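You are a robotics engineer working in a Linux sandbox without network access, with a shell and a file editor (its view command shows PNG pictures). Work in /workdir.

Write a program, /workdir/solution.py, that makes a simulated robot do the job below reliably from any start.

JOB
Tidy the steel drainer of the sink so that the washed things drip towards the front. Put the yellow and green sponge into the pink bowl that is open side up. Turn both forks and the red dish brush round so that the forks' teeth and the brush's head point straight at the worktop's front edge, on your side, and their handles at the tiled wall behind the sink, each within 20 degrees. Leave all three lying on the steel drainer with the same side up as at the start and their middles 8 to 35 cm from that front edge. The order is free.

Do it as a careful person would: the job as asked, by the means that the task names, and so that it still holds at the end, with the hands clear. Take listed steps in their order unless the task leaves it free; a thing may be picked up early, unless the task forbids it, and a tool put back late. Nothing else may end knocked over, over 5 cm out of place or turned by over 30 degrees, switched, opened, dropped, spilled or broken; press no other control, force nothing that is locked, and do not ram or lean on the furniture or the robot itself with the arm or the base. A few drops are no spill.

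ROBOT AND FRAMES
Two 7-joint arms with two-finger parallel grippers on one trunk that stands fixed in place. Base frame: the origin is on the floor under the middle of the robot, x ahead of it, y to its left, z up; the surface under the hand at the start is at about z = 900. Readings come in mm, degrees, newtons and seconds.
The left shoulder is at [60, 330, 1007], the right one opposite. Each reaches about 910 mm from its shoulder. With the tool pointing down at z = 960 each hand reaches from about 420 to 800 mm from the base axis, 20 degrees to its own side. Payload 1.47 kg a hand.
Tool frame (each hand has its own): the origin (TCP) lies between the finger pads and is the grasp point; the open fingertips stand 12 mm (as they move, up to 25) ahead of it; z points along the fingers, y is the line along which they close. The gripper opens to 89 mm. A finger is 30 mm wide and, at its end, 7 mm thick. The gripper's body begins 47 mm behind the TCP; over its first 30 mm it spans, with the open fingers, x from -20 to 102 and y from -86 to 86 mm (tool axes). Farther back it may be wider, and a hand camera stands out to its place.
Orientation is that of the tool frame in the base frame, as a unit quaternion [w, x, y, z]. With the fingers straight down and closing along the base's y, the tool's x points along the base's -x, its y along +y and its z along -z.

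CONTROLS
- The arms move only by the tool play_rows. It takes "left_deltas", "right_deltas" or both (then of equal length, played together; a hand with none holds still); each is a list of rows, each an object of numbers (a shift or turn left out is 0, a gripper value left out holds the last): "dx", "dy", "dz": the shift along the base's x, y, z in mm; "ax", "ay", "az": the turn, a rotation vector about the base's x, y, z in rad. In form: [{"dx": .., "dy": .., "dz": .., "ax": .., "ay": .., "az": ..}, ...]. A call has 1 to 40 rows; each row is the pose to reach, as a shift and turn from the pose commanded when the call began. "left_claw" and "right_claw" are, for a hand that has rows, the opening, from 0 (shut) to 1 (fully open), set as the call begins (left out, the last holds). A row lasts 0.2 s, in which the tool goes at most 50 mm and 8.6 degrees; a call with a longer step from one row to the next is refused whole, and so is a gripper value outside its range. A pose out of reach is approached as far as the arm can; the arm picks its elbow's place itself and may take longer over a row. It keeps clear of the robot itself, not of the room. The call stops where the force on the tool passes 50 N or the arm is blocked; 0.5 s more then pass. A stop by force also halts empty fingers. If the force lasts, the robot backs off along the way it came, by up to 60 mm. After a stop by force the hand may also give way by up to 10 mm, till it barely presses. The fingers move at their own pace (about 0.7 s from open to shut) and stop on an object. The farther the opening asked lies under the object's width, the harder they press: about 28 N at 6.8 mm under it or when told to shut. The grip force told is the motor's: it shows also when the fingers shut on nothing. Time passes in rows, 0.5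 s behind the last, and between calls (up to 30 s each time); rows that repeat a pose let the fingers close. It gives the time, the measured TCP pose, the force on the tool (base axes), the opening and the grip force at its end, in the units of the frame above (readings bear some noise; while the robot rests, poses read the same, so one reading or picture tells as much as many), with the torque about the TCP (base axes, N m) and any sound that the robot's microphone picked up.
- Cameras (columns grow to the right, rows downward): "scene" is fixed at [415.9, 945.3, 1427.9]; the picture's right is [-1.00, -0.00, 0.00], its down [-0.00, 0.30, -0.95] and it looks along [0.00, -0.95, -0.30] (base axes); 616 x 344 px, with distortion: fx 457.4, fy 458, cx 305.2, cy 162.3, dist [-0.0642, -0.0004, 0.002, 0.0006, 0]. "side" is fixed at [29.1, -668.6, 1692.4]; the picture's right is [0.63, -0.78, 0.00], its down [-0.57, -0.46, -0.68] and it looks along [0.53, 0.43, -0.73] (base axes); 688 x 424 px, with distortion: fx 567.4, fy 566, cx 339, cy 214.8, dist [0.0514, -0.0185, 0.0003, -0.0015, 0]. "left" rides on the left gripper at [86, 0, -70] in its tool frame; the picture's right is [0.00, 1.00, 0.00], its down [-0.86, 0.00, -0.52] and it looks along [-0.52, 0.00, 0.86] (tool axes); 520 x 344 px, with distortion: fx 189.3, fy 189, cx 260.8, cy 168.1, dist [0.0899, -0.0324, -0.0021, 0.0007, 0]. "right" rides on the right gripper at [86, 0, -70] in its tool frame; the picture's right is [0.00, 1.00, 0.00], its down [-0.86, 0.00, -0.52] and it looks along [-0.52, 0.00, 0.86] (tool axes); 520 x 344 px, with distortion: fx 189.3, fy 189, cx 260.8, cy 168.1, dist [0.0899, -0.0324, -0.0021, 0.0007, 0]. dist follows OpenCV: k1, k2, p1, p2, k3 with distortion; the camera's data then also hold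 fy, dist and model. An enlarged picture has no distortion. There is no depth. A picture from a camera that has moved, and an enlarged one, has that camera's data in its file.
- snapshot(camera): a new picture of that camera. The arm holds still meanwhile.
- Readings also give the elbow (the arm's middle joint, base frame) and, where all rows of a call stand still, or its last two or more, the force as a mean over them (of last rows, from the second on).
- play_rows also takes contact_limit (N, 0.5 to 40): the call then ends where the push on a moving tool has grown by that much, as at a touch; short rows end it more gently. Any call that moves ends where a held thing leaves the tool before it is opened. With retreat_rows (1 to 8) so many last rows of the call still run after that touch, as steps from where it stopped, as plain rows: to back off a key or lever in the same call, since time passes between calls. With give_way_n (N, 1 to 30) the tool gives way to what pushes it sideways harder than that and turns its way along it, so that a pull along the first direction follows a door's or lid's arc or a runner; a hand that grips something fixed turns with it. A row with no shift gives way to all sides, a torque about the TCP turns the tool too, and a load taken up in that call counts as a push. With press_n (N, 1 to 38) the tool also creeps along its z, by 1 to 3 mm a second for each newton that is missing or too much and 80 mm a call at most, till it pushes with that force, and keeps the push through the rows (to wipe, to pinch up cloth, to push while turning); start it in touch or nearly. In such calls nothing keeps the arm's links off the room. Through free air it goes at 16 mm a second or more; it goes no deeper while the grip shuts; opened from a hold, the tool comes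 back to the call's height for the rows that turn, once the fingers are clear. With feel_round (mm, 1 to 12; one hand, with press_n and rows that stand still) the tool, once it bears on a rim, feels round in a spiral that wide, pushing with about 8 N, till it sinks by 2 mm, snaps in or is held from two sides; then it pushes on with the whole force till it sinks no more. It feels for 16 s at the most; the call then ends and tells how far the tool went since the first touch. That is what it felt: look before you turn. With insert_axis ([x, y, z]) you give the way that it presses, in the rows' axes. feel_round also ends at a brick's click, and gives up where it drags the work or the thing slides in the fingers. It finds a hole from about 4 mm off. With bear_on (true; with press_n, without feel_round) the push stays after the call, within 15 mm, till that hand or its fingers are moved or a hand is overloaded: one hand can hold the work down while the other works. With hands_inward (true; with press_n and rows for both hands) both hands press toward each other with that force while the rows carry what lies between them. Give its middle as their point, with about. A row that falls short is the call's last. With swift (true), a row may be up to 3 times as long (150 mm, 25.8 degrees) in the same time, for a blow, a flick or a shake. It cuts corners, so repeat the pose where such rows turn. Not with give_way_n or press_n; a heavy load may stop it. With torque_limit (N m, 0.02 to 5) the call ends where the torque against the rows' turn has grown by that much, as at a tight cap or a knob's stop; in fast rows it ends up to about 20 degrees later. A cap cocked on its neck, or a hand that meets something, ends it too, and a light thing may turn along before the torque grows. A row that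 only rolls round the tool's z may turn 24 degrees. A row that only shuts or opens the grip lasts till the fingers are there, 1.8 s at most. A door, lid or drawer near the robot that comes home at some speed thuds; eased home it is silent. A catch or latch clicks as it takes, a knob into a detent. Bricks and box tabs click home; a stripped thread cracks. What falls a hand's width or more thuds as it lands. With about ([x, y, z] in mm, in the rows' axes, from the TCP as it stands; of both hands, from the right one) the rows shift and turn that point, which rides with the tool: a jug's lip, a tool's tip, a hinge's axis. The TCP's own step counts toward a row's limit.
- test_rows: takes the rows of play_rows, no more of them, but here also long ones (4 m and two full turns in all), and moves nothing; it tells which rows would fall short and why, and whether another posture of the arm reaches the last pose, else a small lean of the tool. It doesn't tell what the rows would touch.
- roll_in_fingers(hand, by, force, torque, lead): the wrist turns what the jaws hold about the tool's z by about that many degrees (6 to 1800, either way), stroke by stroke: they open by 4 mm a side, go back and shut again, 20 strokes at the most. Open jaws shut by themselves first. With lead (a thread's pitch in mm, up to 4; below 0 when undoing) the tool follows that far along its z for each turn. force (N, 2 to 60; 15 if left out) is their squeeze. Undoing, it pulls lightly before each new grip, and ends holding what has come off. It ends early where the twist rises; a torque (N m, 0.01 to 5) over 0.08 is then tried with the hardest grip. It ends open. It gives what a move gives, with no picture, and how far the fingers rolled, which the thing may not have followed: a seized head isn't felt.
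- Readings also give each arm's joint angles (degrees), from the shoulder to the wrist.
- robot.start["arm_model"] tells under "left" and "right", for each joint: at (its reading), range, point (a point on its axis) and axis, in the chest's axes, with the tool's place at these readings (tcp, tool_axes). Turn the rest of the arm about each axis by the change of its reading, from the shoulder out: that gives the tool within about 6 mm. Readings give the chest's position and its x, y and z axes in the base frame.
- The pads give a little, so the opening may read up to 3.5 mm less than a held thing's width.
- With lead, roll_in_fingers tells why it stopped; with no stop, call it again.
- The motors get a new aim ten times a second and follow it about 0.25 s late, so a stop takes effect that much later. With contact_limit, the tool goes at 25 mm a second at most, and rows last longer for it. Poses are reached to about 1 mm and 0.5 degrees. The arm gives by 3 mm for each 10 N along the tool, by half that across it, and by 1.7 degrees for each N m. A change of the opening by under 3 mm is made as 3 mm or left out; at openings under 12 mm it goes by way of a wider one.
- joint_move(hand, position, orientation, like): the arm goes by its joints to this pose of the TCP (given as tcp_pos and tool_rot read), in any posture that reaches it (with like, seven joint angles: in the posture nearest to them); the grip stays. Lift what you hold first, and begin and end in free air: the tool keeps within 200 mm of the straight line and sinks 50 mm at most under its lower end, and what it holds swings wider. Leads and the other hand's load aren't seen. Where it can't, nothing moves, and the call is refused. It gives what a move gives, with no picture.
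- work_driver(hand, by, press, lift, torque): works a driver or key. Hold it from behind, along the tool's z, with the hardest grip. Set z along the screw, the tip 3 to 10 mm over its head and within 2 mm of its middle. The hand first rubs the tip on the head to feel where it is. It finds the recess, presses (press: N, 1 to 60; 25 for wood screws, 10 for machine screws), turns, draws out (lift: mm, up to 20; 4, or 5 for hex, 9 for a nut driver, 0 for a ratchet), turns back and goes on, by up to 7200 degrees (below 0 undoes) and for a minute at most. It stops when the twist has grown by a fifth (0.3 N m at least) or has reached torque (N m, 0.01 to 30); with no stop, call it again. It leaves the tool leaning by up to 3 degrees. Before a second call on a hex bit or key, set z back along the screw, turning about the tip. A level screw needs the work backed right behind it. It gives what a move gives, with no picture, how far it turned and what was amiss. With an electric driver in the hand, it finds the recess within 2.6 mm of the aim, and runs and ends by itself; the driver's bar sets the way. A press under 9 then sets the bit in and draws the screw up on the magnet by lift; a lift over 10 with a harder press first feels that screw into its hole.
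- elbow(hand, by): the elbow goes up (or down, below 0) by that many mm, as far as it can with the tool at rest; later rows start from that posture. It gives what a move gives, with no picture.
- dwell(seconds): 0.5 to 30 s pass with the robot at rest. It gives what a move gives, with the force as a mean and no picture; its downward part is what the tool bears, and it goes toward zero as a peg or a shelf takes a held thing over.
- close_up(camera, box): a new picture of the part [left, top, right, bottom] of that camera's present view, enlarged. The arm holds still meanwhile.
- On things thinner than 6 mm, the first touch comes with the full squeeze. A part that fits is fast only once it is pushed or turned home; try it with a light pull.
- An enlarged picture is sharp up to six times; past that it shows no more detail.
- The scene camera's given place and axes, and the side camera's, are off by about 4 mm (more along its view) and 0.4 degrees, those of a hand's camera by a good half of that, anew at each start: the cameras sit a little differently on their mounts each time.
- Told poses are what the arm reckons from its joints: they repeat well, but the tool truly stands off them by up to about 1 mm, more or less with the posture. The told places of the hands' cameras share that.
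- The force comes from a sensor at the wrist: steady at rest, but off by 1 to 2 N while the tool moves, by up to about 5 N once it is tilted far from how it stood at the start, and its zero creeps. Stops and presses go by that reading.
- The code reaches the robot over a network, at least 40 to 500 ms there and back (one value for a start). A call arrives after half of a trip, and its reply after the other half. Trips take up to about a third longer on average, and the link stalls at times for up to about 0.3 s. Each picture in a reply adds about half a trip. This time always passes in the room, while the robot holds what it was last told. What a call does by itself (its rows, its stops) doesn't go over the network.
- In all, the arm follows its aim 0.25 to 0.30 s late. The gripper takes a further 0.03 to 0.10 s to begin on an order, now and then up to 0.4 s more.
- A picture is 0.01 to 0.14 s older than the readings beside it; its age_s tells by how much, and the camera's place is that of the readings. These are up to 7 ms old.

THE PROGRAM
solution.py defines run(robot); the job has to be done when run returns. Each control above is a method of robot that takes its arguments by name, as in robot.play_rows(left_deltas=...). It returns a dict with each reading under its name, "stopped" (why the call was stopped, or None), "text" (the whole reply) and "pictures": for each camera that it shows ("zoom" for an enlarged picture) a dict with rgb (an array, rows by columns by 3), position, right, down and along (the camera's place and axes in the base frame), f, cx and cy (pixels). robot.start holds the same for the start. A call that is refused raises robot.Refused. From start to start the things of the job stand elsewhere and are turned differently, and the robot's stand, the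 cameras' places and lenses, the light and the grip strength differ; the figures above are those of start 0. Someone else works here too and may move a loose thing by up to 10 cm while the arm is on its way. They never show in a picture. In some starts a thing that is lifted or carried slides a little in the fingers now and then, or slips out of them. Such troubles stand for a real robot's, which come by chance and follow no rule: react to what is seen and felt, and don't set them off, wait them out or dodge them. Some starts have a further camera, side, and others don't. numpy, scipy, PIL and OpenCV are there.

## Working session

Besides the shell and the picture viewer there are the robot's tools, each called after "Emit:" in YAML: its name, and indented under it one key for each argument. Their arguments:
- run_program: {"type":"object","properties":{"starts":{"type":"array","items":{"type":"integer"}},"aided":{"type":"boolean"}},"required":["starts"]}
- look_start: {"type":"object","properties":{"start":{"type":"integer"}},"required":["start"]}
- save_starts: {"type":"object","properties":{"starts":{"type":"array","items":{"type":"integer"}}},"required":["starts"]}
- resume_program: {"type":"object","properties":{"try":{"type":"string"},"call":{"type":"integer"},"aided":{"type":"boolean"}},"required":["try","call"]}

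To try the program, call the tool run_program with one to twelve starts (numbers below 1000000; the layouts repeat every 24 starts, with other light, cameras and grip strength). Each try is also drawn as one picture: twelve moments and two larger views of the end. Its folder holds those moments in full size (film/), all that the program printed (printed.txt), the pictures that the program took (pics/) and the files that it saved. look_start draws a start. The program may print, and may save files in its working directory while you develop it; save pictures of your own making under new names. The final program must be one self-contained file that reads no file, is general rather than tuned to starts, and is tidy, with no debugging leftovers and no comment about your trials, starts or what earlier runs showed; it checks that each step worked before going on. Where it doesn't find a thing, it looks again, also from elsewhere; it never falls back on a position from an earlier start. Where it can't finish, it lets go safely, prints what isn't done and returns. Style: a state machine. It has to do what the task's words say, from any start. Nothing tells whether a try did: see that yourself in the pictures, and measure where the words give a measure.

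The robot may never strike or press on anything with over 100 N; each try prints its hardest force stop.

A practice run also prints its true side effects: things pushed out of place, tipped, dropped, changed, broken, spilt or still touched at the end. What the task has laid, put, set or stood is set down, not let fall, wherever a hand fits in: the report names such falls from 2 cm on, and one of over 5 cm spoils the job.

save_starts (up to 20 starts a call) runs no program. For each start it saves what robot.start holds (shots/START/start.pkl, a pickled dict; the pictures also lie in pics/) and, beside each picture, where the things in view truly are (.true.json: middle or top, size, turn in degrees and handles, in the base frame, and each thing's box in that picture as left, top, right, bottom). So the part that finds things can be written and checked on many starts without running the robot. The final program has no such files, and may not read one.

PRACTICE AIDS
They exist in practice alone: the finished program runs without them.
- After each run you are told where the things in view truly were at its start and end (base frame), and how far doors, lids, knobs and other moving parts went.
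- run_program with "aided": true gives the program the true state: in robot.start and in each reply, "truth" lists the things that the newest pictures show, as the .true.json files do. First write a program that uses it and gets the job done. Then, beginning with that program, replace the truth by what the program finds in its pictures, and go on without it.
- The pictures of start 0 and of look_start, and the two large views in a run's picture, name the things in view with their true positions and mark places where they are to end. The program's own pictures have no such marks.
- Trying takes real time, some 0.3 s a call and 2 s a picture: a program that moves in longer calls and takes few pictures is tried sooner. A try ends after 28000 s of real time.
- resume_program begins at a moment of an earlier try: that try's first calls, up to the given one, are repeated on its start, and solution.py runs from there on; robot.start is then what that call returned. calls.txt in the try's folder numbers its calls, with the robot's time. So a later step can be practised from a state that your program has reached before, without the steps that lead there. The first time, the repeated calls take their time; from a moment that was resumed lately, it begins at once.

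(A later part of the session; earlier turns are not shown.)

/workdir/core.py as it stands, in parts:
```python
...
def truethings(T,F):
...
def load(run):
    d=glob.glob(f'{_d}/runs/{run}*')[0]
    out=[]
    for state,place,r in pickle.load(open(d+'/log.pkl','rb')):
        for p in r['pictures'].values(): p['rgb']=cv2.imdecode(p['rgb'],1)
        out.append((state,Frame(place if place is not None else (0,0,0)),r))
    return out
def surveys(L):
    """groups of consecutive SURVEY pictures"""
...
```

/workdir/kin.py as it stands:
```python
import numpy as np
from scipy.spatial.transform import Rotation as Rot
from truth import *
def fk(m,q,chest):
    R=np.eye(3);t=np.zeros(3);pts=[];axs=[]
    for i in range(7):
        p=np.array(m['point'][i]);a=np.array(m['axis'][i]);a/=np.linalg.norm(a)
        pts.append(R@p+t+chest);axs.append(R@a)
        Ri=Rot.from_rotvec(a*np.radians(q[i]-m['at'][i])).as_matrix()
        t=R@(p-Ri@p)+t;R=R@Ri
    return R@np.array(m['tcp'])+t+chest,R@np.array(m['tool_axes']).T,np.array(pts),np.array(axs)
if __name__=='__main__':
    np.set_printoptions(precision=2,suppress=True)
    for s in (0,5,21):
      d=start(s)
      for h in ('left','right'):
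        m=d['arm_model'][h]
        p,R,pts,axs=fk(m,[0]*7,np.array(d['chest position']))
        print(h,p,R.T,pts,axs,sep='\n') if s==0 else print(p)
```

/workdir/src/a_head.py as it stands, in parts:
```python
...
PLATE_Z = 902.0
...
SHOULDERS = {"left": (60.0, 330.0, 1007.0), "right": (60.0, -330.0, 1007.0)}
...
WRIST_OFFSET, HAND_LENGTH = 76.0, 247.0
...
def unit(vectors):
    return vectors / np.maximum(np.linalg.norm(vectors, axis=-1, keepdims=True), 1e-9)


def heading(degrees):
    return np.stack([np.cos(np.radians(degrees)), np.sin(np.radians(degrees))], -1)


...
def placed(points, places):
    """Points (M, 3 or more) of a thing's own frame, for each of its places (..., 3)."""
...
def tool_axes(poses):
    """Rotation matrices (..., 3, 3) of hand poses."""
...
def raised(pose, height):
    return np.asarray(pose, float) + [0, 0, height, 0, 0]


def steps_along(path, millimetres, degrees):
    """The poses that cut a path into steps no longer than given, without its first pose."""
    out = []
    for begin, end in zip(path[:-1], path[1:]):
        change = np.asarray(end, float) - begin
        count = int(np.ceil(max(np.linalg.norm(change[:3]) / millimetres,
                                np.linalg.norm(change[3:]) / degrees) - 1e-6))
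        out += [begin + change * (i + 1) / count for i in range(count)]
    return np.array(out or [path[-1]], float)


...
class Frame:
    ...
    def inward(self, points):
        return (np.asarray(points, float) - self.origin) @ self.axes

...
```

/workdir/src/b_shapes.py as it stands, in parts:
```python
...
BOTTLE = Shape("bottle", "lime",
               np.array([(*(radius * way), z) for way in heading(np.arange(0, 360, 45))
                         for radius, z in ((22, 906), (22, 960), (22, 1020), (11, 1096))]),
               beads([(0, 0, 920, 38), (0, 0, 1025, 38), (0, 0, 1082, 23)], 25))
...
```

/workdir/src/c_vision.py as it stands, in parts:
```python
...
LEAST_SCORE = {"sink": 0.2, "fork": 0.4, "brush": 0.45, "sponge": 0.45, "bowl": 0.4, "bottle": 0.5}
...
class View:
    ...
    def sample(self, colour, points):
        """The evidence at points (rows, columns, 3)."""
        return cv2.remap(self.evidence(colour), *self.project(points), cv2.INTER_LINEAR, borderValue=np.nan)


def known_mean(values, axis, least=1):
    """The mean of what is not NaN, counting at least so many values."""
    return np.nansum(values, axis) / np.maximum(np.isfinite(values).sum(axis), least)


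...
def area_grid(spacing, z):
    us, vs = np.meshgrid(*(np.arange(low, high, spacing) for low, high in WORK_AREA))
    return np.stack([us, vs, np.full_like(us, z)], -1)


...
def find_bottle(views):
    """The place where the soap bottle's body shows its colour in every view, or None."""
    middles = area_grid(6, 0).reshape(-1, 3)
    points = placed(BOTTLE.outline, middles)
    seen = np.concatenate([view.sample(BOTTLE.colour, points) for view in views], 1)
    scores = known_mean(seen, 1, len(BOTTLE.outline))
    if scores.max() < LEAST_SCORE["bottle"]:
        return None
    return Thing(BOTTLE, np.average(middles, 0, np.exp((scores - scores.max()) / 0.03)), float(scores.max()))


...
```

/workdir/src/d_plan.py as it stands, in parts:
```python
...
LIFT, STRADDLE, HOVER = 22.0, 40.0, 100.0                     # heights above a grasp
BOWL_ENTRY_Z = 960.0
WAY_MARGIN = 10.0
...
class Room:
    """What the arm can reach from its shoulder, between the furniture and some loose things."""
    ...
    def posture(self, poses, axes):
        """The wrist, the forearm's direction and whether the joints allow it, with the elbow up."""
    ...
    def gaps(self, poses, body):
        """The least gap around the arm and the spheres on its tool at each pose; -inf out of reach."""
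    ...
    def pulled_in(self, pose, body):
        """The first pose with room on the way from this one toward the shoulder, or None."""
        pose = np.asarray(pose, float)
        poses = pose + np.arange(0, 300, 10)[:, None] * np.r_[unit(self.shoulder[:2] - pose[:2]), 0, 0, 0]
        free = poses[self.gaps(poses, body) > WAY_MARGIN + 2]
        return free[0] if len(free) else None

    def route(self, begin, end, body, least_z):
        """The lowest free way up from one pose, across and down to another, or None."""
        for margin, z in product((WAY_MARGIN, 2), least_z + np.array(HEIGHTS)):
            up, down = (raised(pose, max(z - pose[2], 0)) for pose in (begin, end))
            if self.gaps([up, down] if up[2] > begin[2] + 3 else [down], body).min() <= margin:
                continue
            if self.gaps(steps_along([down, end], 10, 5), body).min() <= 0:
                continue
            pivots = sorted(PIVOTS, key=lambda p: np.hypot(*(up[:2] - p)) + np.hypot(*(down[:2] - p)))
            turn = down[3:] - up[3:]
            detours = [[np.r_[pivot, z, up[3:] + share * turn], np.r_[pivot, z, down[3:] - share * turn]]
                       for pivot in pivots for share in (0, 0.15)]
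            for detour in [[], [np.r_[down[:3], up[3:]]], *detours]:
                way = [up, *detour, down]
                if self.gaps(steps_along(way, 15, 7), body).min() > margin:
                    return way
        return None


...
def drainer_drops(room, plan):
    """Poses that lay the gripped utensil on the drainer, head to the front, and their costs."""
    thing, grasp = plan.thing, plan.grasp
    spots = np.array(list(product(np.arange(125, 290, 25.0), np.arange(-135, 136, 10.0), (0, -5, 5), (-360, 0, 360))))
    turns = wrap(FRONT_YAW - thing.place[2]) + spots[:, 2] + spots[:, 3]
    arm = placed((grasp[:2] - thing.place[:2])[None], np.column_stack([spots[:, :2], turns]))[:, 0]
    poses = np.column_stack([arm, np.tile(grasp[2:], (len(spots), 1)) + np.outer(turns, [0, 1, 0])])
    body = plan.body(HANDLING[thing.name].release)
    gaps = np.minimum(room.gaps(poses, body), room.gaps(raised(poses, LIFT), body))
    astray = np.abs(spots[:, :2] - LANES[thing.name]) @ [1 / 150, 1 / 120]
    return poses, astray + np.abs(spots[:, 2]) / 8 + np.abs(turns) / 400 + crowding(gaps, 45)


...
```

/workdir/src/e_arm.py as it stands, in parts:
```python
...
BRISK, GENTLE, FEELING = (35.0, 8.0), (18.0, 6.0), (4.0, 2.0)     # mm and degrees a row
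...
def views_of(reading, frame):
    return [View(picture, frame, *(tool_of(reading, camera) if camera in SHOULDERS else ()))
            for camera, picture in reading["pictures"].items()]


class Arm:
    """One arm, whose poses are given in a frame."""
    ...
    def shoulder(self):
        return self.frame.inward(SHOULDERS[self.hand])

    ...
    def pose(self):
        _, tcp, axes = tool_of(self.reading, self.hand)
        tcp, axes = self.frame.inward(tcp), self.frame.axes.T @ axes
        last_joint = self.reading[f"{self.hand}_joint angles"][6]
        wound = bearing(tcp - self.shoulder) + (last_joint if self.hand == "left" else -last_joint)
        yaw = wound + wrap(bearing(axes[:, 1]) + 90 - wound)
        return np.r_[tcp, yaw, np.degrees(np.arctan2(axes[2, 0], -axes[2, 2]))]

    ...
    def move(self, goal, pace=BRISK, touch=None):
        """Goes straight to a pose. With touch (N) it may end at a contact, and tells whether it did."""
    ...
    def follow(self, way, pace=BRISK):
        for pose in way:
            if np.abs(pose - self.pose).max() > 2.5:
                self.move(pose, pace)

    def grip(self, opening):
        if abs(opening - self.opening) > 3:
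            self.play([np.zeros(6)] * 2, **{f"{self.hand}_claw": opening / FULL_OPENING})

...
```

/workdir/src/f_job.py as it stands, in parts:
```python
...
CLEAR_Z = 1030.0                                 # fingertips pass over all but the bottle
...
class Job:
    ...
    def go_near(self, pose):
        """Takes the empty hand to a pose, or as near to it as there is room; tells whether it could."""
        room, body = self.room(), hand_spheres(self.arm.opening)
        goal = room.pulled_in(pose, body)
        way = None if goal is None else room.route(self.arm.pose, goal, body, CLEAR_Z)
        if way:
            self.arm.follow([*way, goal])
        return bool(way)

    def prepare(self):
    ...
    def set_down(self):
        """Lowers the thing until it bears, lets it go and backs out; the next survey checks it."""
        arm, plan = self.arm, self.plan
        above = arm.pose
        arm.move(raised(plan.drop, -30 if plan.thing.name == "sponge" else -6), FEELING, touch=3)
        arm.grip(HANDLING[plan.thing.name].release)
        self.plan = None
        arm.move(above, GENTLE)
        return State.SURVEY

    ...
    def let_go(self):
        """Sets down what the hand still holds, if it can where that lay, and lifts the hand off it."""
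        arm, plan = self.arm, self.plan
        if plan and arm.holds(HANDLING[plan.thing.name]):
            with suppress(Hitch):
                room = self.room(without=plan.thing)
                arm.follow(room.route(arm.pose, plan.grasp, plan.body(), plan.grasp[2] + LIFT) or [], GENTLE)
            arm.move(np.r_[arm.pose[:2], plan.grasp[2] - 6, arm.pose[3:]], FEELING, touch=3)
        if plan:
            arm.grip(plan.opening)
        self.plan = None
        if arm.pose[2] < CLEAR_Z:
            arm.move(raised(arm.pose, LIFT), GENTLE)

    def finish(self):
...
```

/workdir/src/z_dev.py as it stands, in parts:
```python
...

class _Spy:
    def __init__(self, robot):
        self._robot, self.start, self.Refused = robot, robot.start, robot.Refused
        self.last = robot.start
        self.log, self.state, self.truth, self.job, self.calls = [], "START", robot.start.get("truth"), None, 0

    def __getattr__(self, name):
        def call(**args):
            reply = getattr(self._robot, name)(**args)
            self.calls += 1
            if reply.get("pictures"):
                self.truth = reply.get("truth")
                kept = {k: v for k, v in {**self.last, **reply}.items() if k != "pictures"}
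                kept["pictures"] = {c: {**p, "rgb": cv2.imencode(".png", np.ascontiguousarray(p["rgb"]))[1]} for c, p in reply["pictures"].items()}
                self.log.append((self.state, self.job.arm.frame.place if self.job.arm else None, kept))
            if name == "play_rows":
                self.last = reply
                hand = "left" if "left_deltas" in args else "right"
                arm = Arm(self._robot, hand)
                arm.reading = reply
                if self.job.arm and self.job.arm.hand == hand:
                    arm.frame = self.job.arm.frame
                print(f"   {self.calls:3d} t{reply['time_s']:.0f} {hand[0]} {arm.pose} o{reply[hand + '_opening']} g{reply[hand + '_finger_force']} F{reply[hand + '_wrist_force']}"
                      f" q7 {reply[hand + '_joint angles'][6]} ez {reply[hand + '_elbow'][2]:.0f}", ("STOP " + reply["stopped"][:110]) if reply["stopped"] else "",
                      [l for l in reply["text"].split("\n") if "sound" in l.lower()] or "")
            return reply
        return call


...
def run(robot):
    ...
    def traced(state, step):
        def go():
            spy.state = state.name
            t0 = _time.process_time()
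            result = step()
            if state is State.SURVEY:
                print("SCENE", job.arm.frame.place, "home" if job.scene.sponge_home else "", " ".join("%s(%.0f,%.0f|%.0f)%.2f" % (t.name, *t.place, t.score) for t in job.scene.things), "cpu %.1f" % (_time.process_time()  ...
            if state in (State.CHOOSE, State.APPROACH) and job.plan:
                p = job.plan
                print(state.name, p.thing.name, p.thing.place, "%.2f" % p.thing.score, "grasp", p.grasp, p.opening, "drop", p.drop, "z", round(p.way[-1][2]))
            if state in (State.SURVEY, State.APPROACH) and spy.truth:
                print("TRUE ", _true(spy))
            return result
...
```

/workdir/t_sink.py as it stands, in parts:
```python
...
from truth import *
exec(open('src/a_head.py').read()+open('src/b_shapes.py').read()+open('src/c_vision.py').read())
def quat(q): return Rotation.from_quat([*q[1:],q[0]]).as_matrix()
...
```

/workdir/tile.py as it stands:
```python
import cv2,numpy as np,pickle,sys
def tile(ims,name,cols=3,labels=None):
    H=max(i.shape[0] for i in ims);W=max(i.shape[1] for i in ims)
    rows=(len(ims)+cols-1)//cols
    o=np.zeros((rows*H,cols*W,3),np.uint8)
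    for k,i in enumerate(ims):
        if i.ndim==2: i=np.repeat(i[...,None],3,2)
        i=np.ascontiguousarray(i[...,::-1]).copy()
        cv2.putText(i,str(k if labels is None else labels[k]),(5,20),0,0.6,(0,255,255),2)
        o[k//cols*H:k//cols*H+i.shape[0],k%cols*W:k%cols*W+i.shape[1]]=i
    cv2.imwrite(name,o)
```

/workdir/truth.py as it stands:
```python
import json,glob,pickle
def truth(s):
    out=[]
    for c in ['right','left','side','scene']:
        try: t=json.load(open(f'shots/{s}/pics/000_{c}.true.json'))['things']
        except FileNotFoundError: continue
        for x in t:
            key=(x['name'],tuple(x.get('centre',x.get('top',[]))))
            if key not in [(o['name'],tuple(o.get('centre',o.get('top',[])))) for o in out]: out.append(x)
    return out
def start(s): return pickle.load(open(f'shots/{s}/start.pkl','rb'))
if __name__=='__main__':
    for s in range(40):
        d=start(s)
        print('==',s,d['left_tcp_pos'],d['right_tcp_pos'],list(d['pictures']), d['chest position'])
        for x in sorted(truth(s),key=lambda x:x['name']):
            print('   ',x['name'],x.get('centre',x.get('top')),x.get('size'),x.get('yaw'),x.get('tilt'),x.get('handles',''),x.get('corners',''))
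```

```bash
cd /workdir; grep -v TRUE runs/008_start21/printed.txt | cut -c1-170 | sed -n 1,75p; grep -hE "SCENE|^[A-Z]+:" runs/008_start{2,7,12}/printed.txt | cut -c1-220
```

```text
     1 t4 r [ 329.7 -331.2 1229.7  108.     0.2] o88.7 g0.0 F[0.5, -0.1, -0.5] q7 -100.1 ez 1284  
     2 t8 l [  73.5  157.7 1136.4 -108.5    7.1] o88.7 g0.1 F[-0.2, -0.1, -0.1] q7 -47.7 ez 1300  
     3 t11 l [ 119.8   30.4 1139.9    0.1   14.1] o88.7 g0.0 F[0.4, 0.1, -0.3] q7 61.6 ez 1282  
     5 t14 l [ 115.4  -68.2 1140.7   -0.1   20. ] o88.7 g0.2 F[0.7, 0.2, -0.4] q7 62.0 ez 1212  
     7 t17 l [ 199.9   -0.5 1139.5   -0.    45.1] o88.7 g0.0 F[1.1, 0.4, -0.2] q7 74.9 ez 1278  
     9 t19 l [ 214.9  190.6 1139.7  -20.1   14.9] o88.7 g0.0 F[0.0, 0.4, -0.4] q7 30.3 ez 1302  
SCENE [537.2  81.4  45.2]  sponge(241,50|172)0.97 fork(171,135|-1)0.74 fork(161,-27|-1)0.76 brush(137,-105|-1)0.88 bowl(434,-6|0)0.97 bottle(257,-248|0)0.98 cpu 1.7
CHOOSE sponge [241.   49.5 171.9] 0.97 grasp [ 241.    49.5  930.8 -188.1    0. ] 88.8 drop [449.7 -14.7 960.  -30.   36. ] z 1038
    11 t24 l [ 230.   123.5 1085.2 -104.1    7.5] o88.7 g0.1 F[-0.3, 0.4, -0.5] q7 -71.6 ez 1278  
    12 t27 l [ 240.    48.8 1030.7 -188.1   -0.1] o88.7 g0.0 F[-0.2, -0.2, -0.3] q7 -148.4 ez 1229  
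APPROACH sponge [252.3  49.8 171.5] 1.00 grasp [240.4  51.5 933.4  -8.5  12. ] 88.8 drop [433.9  -5.5 960.  -45.   28. ] z 1025
    14 t32 l [ 240.2   50.8 1000.6  -95.3    6.2] o88.7 g0.0 F[-0.2, 0.1, -0.5] q7 -63.7 ez 1236  
    15 t36 l [240.3  50.6 974.   -8.5  12.2] o88.7 g0.0 F[0.4, -0.5, -0.1] q7 20.7 ez 1215  
    16 t40 l [240.2  51.7 933.5  -8.5  12.1] o88.7 g0.1 F[0.5, 0.2, -0.1] q7 18.9 ez 1205  
    17 t42 l [240.6  50.9 935.8  -8.6  12. ] o43.5 g8.4 F[-0.3, -0.3, 3.8] q7 19.0 ez 1205  
    18 t44 l [ 240.7   52.6 1023.8   -8.6   11.8] o43.1 g7.1 F[0.4, 0.0, -0.3] q7 21.4 ez 1223  
    19 t48 l [ 433.9   -6.  1025.   -44.7   28.1] o43.1 g7.5 F[0.4, 0.3, -1.2] q7 -18.0 ez 1136  
    21 t51 l [445.3 -10.8 980.1 -15.1  36.1] o43.1 g6.9 F[1.0, 0.5, -0.7] q7 14.3 ez 1114  
    23 t54 l [444.8 -11.8 952.4 -15.   36.2] o43.5 g7.9 F[1.0, 0.7, 1.5] q7 13.9 ez 1107 STOP stopped in row 10 (left hand): the force on the tool changed by as much as w
    24 t56 l [444.8 -11.9 951.4 -15.1  35.8] o70.5 g0.1 F[0.8, 0.5, -0.6] q7 14.1 ez 1106  
    25 t58 l [444.8 -10.9 979.6 -15.   36. ] o70.5 g0.0 F[0.8, 0.9, -0.7] q7 14.5 ez 1116  
    26 t60 l [ 445.4  -10.3 1030.5  -15.    36.2] o70.5 g0.0 F[0.7, 0.6, -0.6] q7 16.7 ez 1123  
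    27 t62 l [ 119.7   29.6 1140.5   -0.1   14.1] o70.5 g0.2 F[0.0, 0.1, 0.5] q7 41.6 ez 1242  
    28 t64 l [ 119.9   29.5 1140.    -0.1   13.9] o88.3 g0.0 F[0.4, 0.7, -0.1] q7 41.6 ez 1241  
    30 t66 l [ 111.7  -58.7 1139.8    0.1   20.3] o88.3 g0.1 F[0.8, 0.5, -0.1] q7 50.4 ez 1194  
    32 t69 l [ 199.4   -0.8 1140.     0.1   44.9] o88.3 g0.1 F[1.0, 0.8, -0.5] q7 43.1 ez 1194  
    34 t72 l [ 215.8  190.8 1140.   -20.    14.9] o88.3 g0.0 F[0.5, 0.6, -0.3] q7 5.8 ez 1285  
SCENE [536.4  81.8  45.1] home fork(171,136|1)0.76 fork(160,-27|-1)0.78 brush(137,-106|-1)0.91 bowl(434,-6|0)0.95 bottle(259,-251|0)0.97 cpu 1.5
CHOOSE fork [170.8 136.2   1.4] 0.76 grasp [170.8 136.2 926.7   1.4   0. ] 31 drop [ 200.   105.   926.7 -180.     0. ] z 949
    36 t76 l [ 215.6  190.1 1141.   -20.    15. ] o31.2 g0.2 F[0.2, 0.4, -0.3] q7 5.8 ez 1285  
    37 t77 l [ 170.9  136.9 1029.1    1.5   -0.1] o31.2 g0.0 F[0.0, 0.1, 0.3] q7 30.9 ez 1270  
APPROACH fork [169.9 135.6  -0.1] 0.97 grasp [169.9 135.6 926.7  -0.1   0. ] 31 drop [ 200.   105.   926.7 -180.     0. ] z 949
    39 t80 l [169.6 135.5 967.4  -0.1   0. ] o31.5 g0.0 F[0.4, 0.6, 0.5] q7 27.8 ez 1265  
    40 t83 l [170.3 135.3 927.1  -0.1   0. ] o31.2 g0.0 F[0.2, -0.2, 0.3] q7 26.1 ez 1258 STOP stopped in row 12 (left hand): the force on the tool changed by as much as 
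    41 t84 l [170.5 135.3 927.3  -0.1   0.1] o8.4 g27.4 F[0.1, 0.0, 0.8] q7 26.1 ez 1258  
    42 t86 l [169.3 135.6 948.6  -0.1   0. ] o8.4 g27.5 F[-0.1, 0.2, -0.1] q7 27.5 ez 1263  
    43 t89 l [184.7 120.  948.4 -89.9  -0.1] o8.4 g28.0 F[0.0, 0.0, -0.3] q7 -53.8 ez 1275  
    44 t93 l [ 199.7  105.   948.2 -180.4    0. ] o8.4 g27.7 F[0.1, 0.0, -0.1] q7 -141.2 ez 1271  
    45 t96 l [ 200.6  104.9  927.2 -180.2    0.3] o8.4 g27.5 F[-0.2, 0.0, 0.3] q7 -142.1 ez 1268 STOP stopped in row 7 (left hand): the force on the tool changed by as mu
    46 t97 l [ 200.6  104.9  927.2 -180.2    0.3] o27.9 g0.0 F[0.1, 0.0, 0.0] q7 -142.1 ez 1267  
    47 t98 l [ 199.4  105.4  947.9 -180.2   -0.5] o27.9 g0.1 F[0.0, 0.0, -0.2] q7 -140.6 ez 1272  
    48 t100 l [ 198.5  105.2 1029.8 -180.2   -0.4] o27.9 g0.1 F[0.0, -0.1, -0.4] q7 -138.5 ez 1278  
    49 t103 l [ 158.8   66.6 1087.7  -86.2    7. ] o27.9 g0.1 F[-0.1, 0.0, -0.2] q7 -42.2 ez 1283  
    50 t106 l [ 120.    29.5 1140.     0.4   14.2] o27.9 g0.1 F[0.3, 0.7, -0.3] q7 51.8 ez 1267  
    51 t108 l [ 119.2   29.1 1139.9    0.1   14.2] o88.7 g0.0 F[0.4, 0.0, -0.1] q7 51.7 ez 1267  
    53 t110 l [ 112.   -57.9 1140.4    0.1   20.1] o88.7 g0.0 F[0.5, 0.2, 0.2] q7 55.0 ez 1208  
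    55 t112 l [ 198.7   -0.8 1139.2   -0.3   44.5] o88.7 g0.1 F[1.1, 0.5, -0.5] q7 56.9 ez 1243  
    57 t114 l [ 215.9  190.5 1139.8  -19.9   15.5] o88.7 g0.1 F[0.4, 0.4, -0.5] q7 14.3 ez 1299  
SCENE [536.1  81.4  45.2] home fork(196,104|-179)0.77 fork(161,-28|-1)0.77 brush(138,-106|-1)0.90 bowl(435,-7|0)0.98 bottle(259,-251|0)0.97 cpu 1.5
CHOOSE fork [161.1 -27.5  -0.9] 0.77 grasp [161.1 -27.5 926.7  -0.9   0. ] 31 drop [ 200.    35.   926.7 -180.     0. ] z 949
    59 t118 l [ 216.3  190.  1140.2  -20.    15.5] o30.8 g0.1 F[0.4, 0.1, -0.4] q7 14.4 ez 1299  
    60 t120 l [ 161.9  -27.5 1030.5   -0.7   -0.1] o30.8 g0.1 F[0.3, 0.3, 0.1] q7 74.3 ez 1197  
    61 t121 l [ 160.4  -27.  1026.8   -1.1   -0. ] o30.8 g0.0 F[0.4, -0.1, -0.1] q7 74.3 ez 1199  
APPROACH fork [157.2 -29.6   0.1] 0.97 grasp [157.2 -29.6 926.7   0.1   0. ] 31 drop [ 200.    35.   926.7 -180.     0. ] z 949
    63 t123 l [157.1 -29.7 966.1   0.2   0. ] o30.8 g0.1 F[-0.1, -0.2, 0.3] q7 77.7 ez 1199  
    64 t127 l [157.9 -29.9 927.8   0.2   0. ] o30.8 g0.8 F[-0.4, 0.2, 0.6] q7 79.1 ez 1192 STOP stopped in row 12 (left hand): the force on the tool changed by as much as
    65 t128 l [157.9 -30.1 928.    0.1   0.1] o8.4 g27.7 F[0.2, 0.0, 0.3] q7 79.1 ez 1192  
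    66 t129 l [156.2 -29.5 948.5   0.1  -0.3] o8.4 g27.8 F[0.0, 0.1, -0.7] q7 78.5 ez 1195  
    67 t131 l [200.5  35.3 948.4   0.1  -0. ] o8.4 g28.2 F[0.1, 0.4, -0.6] q7 73.1 ez 1216  
    68 t135 l [199.8  34.9 948.7 -93.2   0.1] o8.4 g27.9 F[0.2, -0.2, -0.6] q7 -14.3 ez 1190  
    69 t139 l [ 200.5   35.1  948.3 -179.8   -0.1] o8.4 g28.2 F[0.1, 0.1, -0.5] q7 -96.4 ez 1159  
    70 t141 l [ 199.8   34.5  927.8 -179.8   -0.3] o8.4 g27.6 F[0.1, -0.1, 0.5] q7 -95.5 ez 1153 STOP stopped in row 7 (left hand): the force on the tool changed by as mu
    71 t143 l [ 199.8   34.5  927.9 -179.8   -0.1] o27.9 g0.0 F[0.3, 0.1, 0.3] q7 -95.5 ez 1153  
    72 t144 l [ 201.2   35.6  948.4 -179.7   -0.3] o27.9 g0.2 F[0.0, -0.2, -0.5] q7 -96.4 ez 1159  
    73 t145 l [ 201.4   35.8 1029.4 -179.8    0.2] o27.9 g0.0 F[0.5, 0.3, -0.4] q7 -100.2 ez 1180  
    74 t148 l [ 158.5   32.7 1087.9  -86.2    7.3] o27.9 g0.2 F[0.0, -0.4, -0.4] q7 -8.3 ez 1235  
    75 t152 l [ 120.1   29.7 1139.8    0.4   14.3] o27.9 g0.2 F[0.7, 0.5, 0.3] q7 78.6 ez 1267  
    76 t153 l [ 119.5   29.9 1139.5    0.3   14.2] o88.7 g0.1 F[0.4, 0.1, 0.0] q7 78.5 ez 1267  
    78 t155 l [ 112.4  -50.1 1139.2    0.    19.4] o88.7 g0.0 F[0.4, 0.6, -0.3] q7 85.4 ez 1190  
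SURVEY: the arm fell short of its pose
    79 t157 l [ 120.    30.4 1140.4   -0.2   14.2] o88.7 g0.1 F[0.7, 0.0, -0.3] q7 91.0 ez 1206  
    81 t160 l [ 112.2  -48.8 1139.3   -0.1   19.4] o88.7 g0.0 F[0.7, 0.1, -0.1] q7 85.5 ez 1193  
SURVEY: the arm fell short of its pose
    82 t162 l [ 119.1   28.4 1140.3   -0.1   13.9] o88.7 g0.1 F[0.6, 0.3, 0.0] q7 91.0 ez 1206  
    84 t165 l [ 112.9  -48.4 1139.9    0.    19.3] o88.7 g0.0 F[0.4, 0.1, -0.4] q7 85.4 ez 1193  
SCENE [ 340.2 -265.6   -0.2]  sponge(59,89|63)0.96 fork(221,96|90)0.84 fork(182,-30|-0)0.81 brush(159,-110|-0)0.92 bowl(420,-141|0)0.96 bottle(283,-236|0)0.96 cpu 1.5
SCENE [ 339.8 -265.4   -0.2] home fork(221,96|90)0.85 fork(183,-29|-0)0.83 brush(159,-110|-0)0.91 bowl(418,-140|0)0.98 bottle(281,-235|0)0.95 cpu 1.5
SCENE [ 339.9 -265.4   -0.2] home fork(203,108|180)0.85 fork(182,-30|-0)0.85 brush(160,-110|-0)0.92 bowl(417,-140|0)0.89 bottle(282,-235|0)0.97 cpu 1.2
SCENE [ 340.3 -265.9   -0.2] home fork(203,109|180)0.85 fork(200,39|-180)0.86 brush(159,-110|-0)0.90 bowl(417,-140|0)0.91 bottle(281,-235|0)0.97 cpu 2.1
SCENE [ 340.7 -265.8   -0.2] home fork(203,108|180)0.85 fork(199,39|-180)0.86 brush(202,-41|180)0.94 bowl(417,-141|0)0.90 bottle(280,-233|0)0.97 cpu 2.0
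SCENE [ 286.1 -274.7    0.2]  sponge(303,57|179)0.96 fork(198,154|8)0.84 fork(157,-77|-1)0.87 brush(191,-127|-0)0.91 bowl(472,-134|0)0.98 bottle(315,-258|0)0.97 cpu 1.5
SCENE [ 287.6 -272.     0.1] home fork(197,151|8)0.85 fork(156,-79|-1)0.89 brush(190,-129|-0)0.92 bowl(472,-136|0)0.97 bottle(314,-258|0)0.98 cpu 1.6
SCENE [ 289.1 -270.2   -0. ] home fork(201,103|-180)0.83 fork(154,-81|-1)0.89 brush(189,-131|-0)0.91 bowl(472,-138|0)0.90 bottle(314,-261|0)0.98 cpu 1.5
SCENE [ 289.3 -269.7   -0.1] home fork(200,103|-179)0.83 fork(203,35|-179)0.84 brush(189,-131|-0)0.92 bowl(473,-137|0)0.86 bottle(314,-261|0)0.98 cpu 1.7
SCENE [ 288.8 -271.     0.1] home fork(202,103|-180)0.83 fork(204,36|-180)0.83 brush(203,-82|-180)0.93 bowl(472,-137|0)0.92 bottle(313,-260|0)0.98 cpu 2.0
SCENE [ 238.3 -316.5   -0.3]  sponge(134,48|-3)0.85 fork(173,133|-0)0.86 fork(164,-33|-1)0.85 brush(102,-184|48)0.98 bowl(426,-186|0)0.92 bottle(258,-233|0)0.97 cpu 1.3
SCENE [ 238.9 -317.    -0.1] home fork(172,133|-0)0.86 fork(163,-33|-1)0.88 brush(101,-184|48)0.97 bowl(425,-184|0)0.87 bottle(257,-233|0)0.96 cpu 1.4
SCENE [ 239.1 -316.6   -0.2] home fork(206,106|-180)0.81 fork(162,-33|-1)0.86 brush(101,-184|48)0.96 bowl(424,-185|0)0.85 bottle(257,-232|0)0.97 cpu 1.3
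SCENE [ 238.9 -316.8   -0.2] home fork(206,106|-180)0.82 fork(205,35|180)0.82 brush(101,-184|48)0.96 bowl(425,-186|0)0.88 bottle(257,-233|0)0.96 cpu 2.1
SCENE [ 238.9 -316.9   -0.2] home fork(206,106|-180)0.82 fork(205,35|180)0.83 brush(205,-76|-180)0.95 bowl(424,-185|0)0.83 bottle(257,-231|0)0.97 cpu 2.1
```

```bash
cd /workdir && python3 - <<'EOF'
from core import *
from kin import fk
L=load('008_start21')
d=start(21);m=d['arm_model']['left'];print(m['range'])
seen=set()
for state,F,r in L:
    q=r['left_joint angles']
    p,R,pts,axs=fk(m,q,np.array(d['chest position']))
    class A: pass
    a=Arm(type('R',(),{'start':r}),'left');a.frame=F
    room=Room(a.shoulder,[]);pose=a.pose[None]
    w,f,ok=room.posture(pose,tool_axes(pose))
    st=np.linalg.norm(w[0]-a.shoulder)
    if st>600: print(state,a.pose,'model stretch %.0f'%st,'fk %.0f'%np.linalg.norm(pts[5]-np.array(SHOULDERS['left'])),q,r['left_elbow'])
EOF
grep -n "" runs/008_start21/calls.txt | sed -n '78,79p;109,110p' | cut -c1-700
```

```text
[[-175.0, 175.0], [-116.0, 118.0], [-175.0, 175.0], [-3.0, 181.0], [-175.0, 175.0], [-95.0, 178.0], [-175.0, 175.0]]
SURVEY [ 115.4  -68.2 1140.7   -0.1   20. ] model stretch 640 fk 640 [39.0, 37.4, -28.3, 42.4, -0.9, 94.1, 62.0] [243.0, 214.0, 1212.1]
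APPROACH [ 240.    48.8 1030.7 -188.1   -0.1] model stretch 601 fk 603 [26.9, 33.2, -35.7, 66.3, 18.3, 86.0, -148.4] [249.1, 268.9, 1229.0]
CARRY [ 433.9   -6.  1025.   -44.7   28.1] model stretch 638 fk 640 [13.1, 57.2, -48.6, 41.6, 47.4, 65.1, -18.0] [327.1, 308.0, 1136.2]
CARRY [445.3 -10.8 980.1 -15.1  36.1] model stretch 623 fk 626 [26.8, 64.0, -62.9, 53.7, 45.0, 50.6, 14.3] [326.1, 248.1, 1114.0]
SURVEY [ 111.7  -58.7 1139.8    0.1   20.3] model stretch 635 fk 636 [55.6, 47.6, -74.2, 45.7, 32.3, 96.7, 50.4] [228.9, 172.0, 1194.0]
SURVEY [ 112.   -57.9 1140.4    0.1   20.1] model stretch 635 fk 635 [52.5, 41.4, -58.1, 46.9, 18.6, 93.7, 55.0] [225.8, 187.0, 1208.0]
APPROACH [ 160.4  -27.  1026.8   -1.1   -0. ] model stretch 613 fk 616 [164.7, -43.6, -124.2, 59.6, -34.8, 92.0, 74.3] [287.1, 347.0, 1199.0]
SURVEY [ 110.4  -52.  1139.8    0.3   20. ] model stretch 630 fk 634 [175.6, -50.2, -93.0, 47.6, -78.8, 113.5, 85.7] [290.0, 295.1, 1192.9]
APPROACH [ 102.6  -77.5 1033.4   -0.5   -0. ] model stretch 632 fk 638 [174.7, -60.8, -94.7, 43.9, -65.8, 107.9, 85.7] [321.9, 301.9, 1146.1]
78:78 155.2 s play_rows
79:79 157.3 s play_rows
109:109 203.8 s play_rows
110:110 204.8 s play_rows
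```

```bash
cd /workdir && python3 - <<'EOF'
from core import *
for run,h in (('008_start21','left'),('008_start7','right'),('008_start2','right'),('008_start12','right')):
    print(run,start(int(run.split('start')[1]))[h+'_joint angles'])
    for i,(state,F,r) in enumerate(load(run)):
        if i>21: break
        if state=='SURVEY' and run!='008_start21' and i%2: continue
        a=Arm(type('R',(),{'start':r}),h);a.frame=F
        print('  ',state[:3],a.pose.round().astype(int),np.round(r[h+'_joint angles']).astype(int),np.round(r[h+'_elbow']).astype(int))
EOF
```

```text
008_start21 [68.8, -51.1, -34.0, 119.3, -26.8, 104.7, -141.4]
   SUR [ 120   30 1140    0   14] [ 41  13 -25  77  -7  85  62] [ 158  275 1282]
   SUR [ 115  -68 1141    0   20] [ 39  37 -28  42  -1  94  62] [ 243  214 1212]
   SUR [ 200    0 1139    0   45] [ 54  16 -38  87 -34  63  75] [ 156  252 1278]
   SUR [ 215  191 1140  -20   15] [ 48 -11 -44 101 -15  74  30] [  73  370 1302]
   APP [ 240   49 1031 -188    0] [  27   33  -36   66   18   86 -148] [ 249  269 1229]
   CAR [ 434   -6 1025  -45   28] [ 13  57 -49  42  47  65 -18] [ 327  308 1136]
   CAR [445 -11 980 -15  36] [ 27  64 -63  54  45  51  14] [ 326  248 1114]
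   SUR [ 120   29 1140    0   14] [ 75  36 -86  74  28  90  42] [ 157  174 1241]
   SUR [ 112  -59 1140    0   20] [ 56  48 -74  46  32  97  50] [ 229  172 1194]
   SUR [ 199   -1 1140    0   45] [ 80  51 -94  86  22  60  43] [ 150  117 1194]
   SUR [ 216  191 1140  -20   15] [  98   23 -115  100   20   75    6] [  95  230 1285]
   APP [ 171  137 1029    2    0] [ 76  26 -87 100  26  80  31] [ 142  217 1270]
   SUR [ 119   29 1140    0   14] [ 70  24 -67  75  10  86  52] [ 153  219 1267]
   SUR [ 112  -58 1140    0   20] [ 52  41 -58  47  19  94  55] [ 226  187 1208]
   SUR [ 199   -1 1139    0   45] [ 79  34 -79  86  -2  58  57] [ 144  168 1243]
   SUR [ 216  190 1140  -20   15] [ 116   14 -126  101    8   72   14] [  80  274 1299]
   APP [ 160  -27 1027   -1    0] [ 165  -44 -124   60  -35   92   74] [ 287  347 1199]
   SUR [ 119   30 1139    0   14] [ 153  -23 -114   73  -35   94   78] [ 203  350 1267]
   SUR [ 120   30 1140    0   14] [149 -50 -76  71 -69 113  91] [ 271  398 1206]
   SUR [ 119   28 1140    0   14] [150 -50 -77  70 -68 114  91] [ 272  394 1206]
   SUR [ 120   29 1140    0   14] [150 -50 -77  70 -69 114  91] [ 272  395 1206]
   SUR [ 121   29 1140    0   14] [149 -48 -79  70 -67 112  91] [ 268  395 1210]
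008_start7 [-61.9, -39.6, 23.0, 107.3, 15.5, 109.5, 141.5]
   SUR [ 120   30 1140    0   14] [ -5 -35  15 123   7  78   8] [ -66 -305 1275]
   SUR [ 200    0 1141    0   45] [ -6 -42  14 143   6  33   5] [ -95 -301 1260]
   APP [ 302   58 1031   -1    0] [-27  16  46  91 -12  77  21] [ 182 -350 1278]
   CAR [ 482 -133 1038    0   20] [-29  39  38  64 -24  64   4] [ 263 -408 1210]
   CAR [ 493 -139  977    0   20] [-31  42  38  69 -27  56   6] [ 273 -419 1195]
   SUR [ 150 -141 1140    0   20] [-41 -34  17 124  19  72 -28] [ -24 -238 1277]
   SUR [ 215  191 1141  -20   15] [-66 -33  75  92  24  83  30] [  46 -173 1260]
   APP [ 153  145 1026    8    0] [-48 -26  64 116  24  77   0] [  23 -217 1280]
   SUR [ 119   30 1140    0   14] [-67 -61  40 119  44  98 -28] [  -2 -100 1186]
   SUR [ 200    0 1139   -1   45] [-63 -69  44 137  68  65 -38] [ -24  -80 1146]
   APP [ 140  -80 1027    0    0] [-81 -49  55 125  38  88 -38] [  71 -125 1223]
   SUR [ 150 -140 1140    0   20] [-80 -48  38 121  42  86 -48] [  60 -136 1233]
   SUR [ 215  190 1141  -20   15] [-83 -61  61  88  55 102  12] [  76  -82 1170]
   APP [ 179 -131 1033    0    0] [-96 -44  64 116  39  88 -43] [ 128 -149 1233]
008_start2 [-69.2, -15.1, 39.5, 100.3, 9.5, 91.2, 149.5]
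   SUR [-440 -150 1230   63    0] [  19  -31  -11  100   -6  110 -100] [ -38 -375 1284]
   SUR [-440 -150 1230   63    0] [  19  -31  -11  100   -6  110 -100] [ -38 -375 1284]
   APP [-439 -142 1230   63    0] [  19  -31  -11  100   -6  110 -100] [ -38 -375 1284]
   CAR [-439 -142 1230   63    0] [  19  -31  -11  100   -6  110 -100] [ -38 -375 1284]
   CAR [-439 -142 1230   63    0] [  19  -31  -11  100   -6  110 -100] [ -38 -375 1284]
   SUR [-439 -142 1230   63    0] [  19  -31  -11  100   -6  110 -100] [ -38 -375 1284]
   SUR [-438 -142 1230   63    0] [  19  -31  -11  100   -6  110 -100] [ -38 -375 1284]
   APP [-438 -144 1230   63    0] [  19  -31  -11  100   -6  110 -100] [ -38 -375 1284]
   SUR [-438 -144 1230   63    0] [  19  -31  -11  100   -6  110 -100] [ -38 -375 1284]
   SUR [-438 -144 1230   63    0] [  19  -31  -11  100   -6  110 -100] [ -38 -375 1285]
   APP [-438 -143 1230   63    0] [  19  -31  -11  100   -6  110 -100] [ -38 -375 1284]
   SUR [-438 -143 1230   63    0] [  19  -31  -11  100   -6  110 -100] [ -38 -375 1284]
   SUR [-438 -143 1230   63    0] [  19  -31  -11  100   -6  110 -100] [ -38 -375 1284]
008_start12 [-70.9, -29.6, 37.1, 99.3, 18.0, 104.4, 147.0]
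   SUR [ 120   31 1140    0   14] [-10 -47  12 130   8  82  -1] [-113 -288 1246]
   SUR [ 200    0 1140    0   45] [ -9 -54   9 150  12  39  -7] [-142 -289 1221]
   APP [ 133   48 1031   -2    0] [-17 -35  21 135  12  78   1] [ -55 -275 1276]
   CAR [ 427 -186 1023    0    0] [-24  34  13  62  -7  85 -12] [ 251 -403 1223]
   SUR [ 120   30 1139    0   14] [-19 -47  16 129  13  83  -6] [-106 -259 1244]
   SUR [ 199    0 1140    0   45] [-16 -54  14 149  20  40 -12] [-136 -262 1221]
   APP [ 172  133 1026    0    0] [-26 -26  41 126  17  75   7] [  -9 -258 1287]
   SUR [ 150 -140 1140    0   20] [-44 -39  11 127  19  75 -37] [ -37 -223 1268]
   SUR [ 215  190 1140  -20   15] [-55 -43  58 104  30  86  21] [  -6 -157 1241]
   APP [ 163  -33 1027   -1    0] [-50 -35  36 131  20  78 -22] [  -1 -209 1272]
   SUR [ 121   30 1140    0   14] [-38 -52  25 128  24  88 -17] [ -85 -188 1225]
   SUR [ 199   -1 1140    0   45] [-33 -58  24 147  40  47 -28] [-116 -189 1201]
   APP [  94 -192 1032   48    0] [-41 -30   6 134   3  76 -84] [ -13 -260 1287]
```

```bash
cd /workdir && cat > ed.py <<'EOF'
def sub(f,a,b):
    p='/workdir/src/'+f;s=open(p).read()
    assert a in s,(f,a)
    open(p,'w').write(s.replace(a,b,1))
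EOF
sed -i "s#glob.glob(f'{_d}/runs/{run}\*')\[0\]#sorted(glob.glob(f'{_d}/runs/{run}*'),key=len)[0]#" core.py
python3 - <<'EOF'
from ed import sub
sub('c_vision.py','''    """The place where the soap bottle's body shows its colour in every view, or None."""
    middles = area_grid(6, 0).reshape(-1, 3)
    points = placed(BOTTLE.outline, middles)
    seen = np.concatenate([view.sample(BOTTLE.colour, points) for view in views], 1)
    scores = known_mean(seen, 1, len(BOTTLE.outline))
    if scores.max() < LEAST_SCORE["bottle"]:
        return None
''','''    """Where the soap bottle's colour fills its body in every view and ends at its foot, or None."""
    def filled(points):
        seen = [view.sample(BOTTLE.colour, placed(points, middles)) for view in views]
        return known_mean(np.concatenate(seen, 1), 1, len(points))

    middles = area_grid(6, 0).reshape(-1, 3)
    scores = filled(BOTTLE.outline)
    if scores.max() < LEAST_SCORE["bottle"]:
        return None
    scores -= 0.5 * filled(np.array([(*(34 * way), PLATE_Z) for way in heading(np.arange(0, 360, 20))]))
''')
sub('e_arm.py','''    def grip(self, opening):''','''    def straighten(self):
        """Brings the elbow back up, since it strays sideways from move to move."""
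        ahead = unit(self.pose[:2] - HAND_LENGTH * tool_axes(self.pose)[:2, 2] - self.shoulder[:2])
        elbow = self.frame.inward(self.reading[f"{self.hand}_elbow"]) - self.shoulder
        if abs(ahead[0] * elbow[1] - ahead[1] * elbow[0]) > 40:
            self.reading = self.robot.elbow(hand=self.hand, by=200)

    def grip(self, opening):''')
sub('f_job.py','''        goal = room.pulled_in(pose, body)
        way = None if goal is None else room.route(self.arm.pose, goal, body, CLEAR_Z)
        if way:
            self.arm.follow([*way, goal])
        return bool(way)
''','''        begin, goal = room.pulled_in(at_least(self.arm.pose, CLEAR_Z), body), room.pulled_in(pose, body)
        way = room.route(begin, goal, body, CLEAR_Z)
        if way:
            self.arm.follow([begin, *way, goal])
            self.arm.straighten()
        return bool(way)
''')
sub('d_plan.py','''        """The first pose with room on the way from this one toward the shoulder, or None."""''','''        """The first pose with room on the way from this one toward the shoulder; with none, itself."""''')
sub('d_plan.py','''        free = poses[self.gaps(poses, body) > WAY_MARGIN + 2]
        return free[0] if len(free) else None
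''','''        return poses[np.argmax(self.gaps(poses, body) > WAY_MARGIN + 2)]
''')
sub('d_plan.py','up, down = (raised(pose, max(z - pose[2], 0)) for pose in (begin, end))','up, down = at_least(begin, z), at_least(end, z)')
sub('d_plan.py','room.gaps(raised(poses, LIFT), body))','room.gaps(raised(poses, STRADDLE), body))')
sub('a_head.py','''def steps_along(''','''def at_least(pose, z):
    return raised(pose, max(z - pose[2], 0))


def steps_along(''')
sub('f_job.py','''        above = arm.pose
''','''        above = at_least(arm.pose, plan.drop[2] + STRADDLE)
''')
sub('f_job.py','''        if arm.pose[2] < CLEAR_Z:
            arm.move(raised(arm.pose, LIFT), GENTLE)
''','''        with suppress(Hitch):
            arm.follow([at_least(arm.pose, BOWL_ENTRY_Z + 15)], GENTLE)
''')
# development log goes to a file
p='/workdir/src/z_dev.py';s=open(p).read()
s=s.replace('''

class _Spy:''','''
_file = open("log.txt", "w")
_print = print


def _log(*a):
    _print(*a, file=_file, flush=True)


def print(*a):
    _print(*a)
    _log("MSG", *a)


class _Spy:''')
s=s.replace('print(f"   {self.calls','_log(f"   {self.calls').replace('print("SCENE"','_log("SCENE"').replace('print(state.name','_log(state.name').replace('print("TRUE "','_log("TRUE "')
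s=s.replace('''if name == "play_rows":''','''if name in ("play_rows", "elbow"):''').replace('''hand = "left" if "left_deltas" in args else "right"''','''hand = args.get("hand") or ("left" if "left_deltas" in args else "right")''')
s=s.replace('''f" q7 {reply[hand + '_joint angles'][6]} ez''','''f" {'ELBOW' if name == 'elbow' else ''} q {np.round(reply[hand + '_joint angles']).astype(int)} ez''')
s=s.replace('reply["stopped"][:110]','reply["stopped"].replace("the force on the tool changed by as much as was asked", "touch").split("; the commanded")[0]')
open(p,'w').write(s)
EOF
./build.sh; cat > t_bottle.py <<'EOF'
from core import *
import sys
for run in sys.argv[1:]:
    L=load(run)
    for S in surveys(L)[:2]:
        F=S[-1][0];V=[views_of(r,F)[0] for _,r in S[:4]]
        T=[t for _,r in S for t in truethings(r['truth'],F) if t.name=='bottle']
        b=find_bottle(V);print(run,b.place,round(b.score,2),b.place-T[0].place if T else None)
EOF
python3 t_bottle.py 007_start0 008_start2 008_start7 008_start12 008_start21
```

```text
1132 solution.py
007_start0 [ 222.2 -215.8    0. ] 0.82 [-0.1  2.8  0. ]
007_start0 [ 216.3 -216.8    0. ] 0.82 [0.1 4.5 0. ]
008_start2 [ 277.6 -212.4    0. ] 0.8 [1.1 5.7 0. ]
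008_start2 [ 271.9 -217.2    0. ] 0.81 [0.2 6.1 0. ]
008_start7 [ 309.1 -238.3    0. ] 0.77 [1.4 5.4 0. ]
008_start7 [ 305.7 -234.6    0. ] 0.79 [2.6 4.8 0. ]
008_start12 [ 259.7 -220.7    0. ] 0.78 [ 3.  -0.2  0. ]
008_start12 [ 254.7 -222.5    0. ] 0.79 [ 3.  -0.1  0. ]
008_start21 [ 246.3 -217.9    0. ] 0.81 [-3.7  6.3  0. ]
008_start21 [ 247.1 -212.8    0. ] 0.8 [-4.   5.4  0. ]
```

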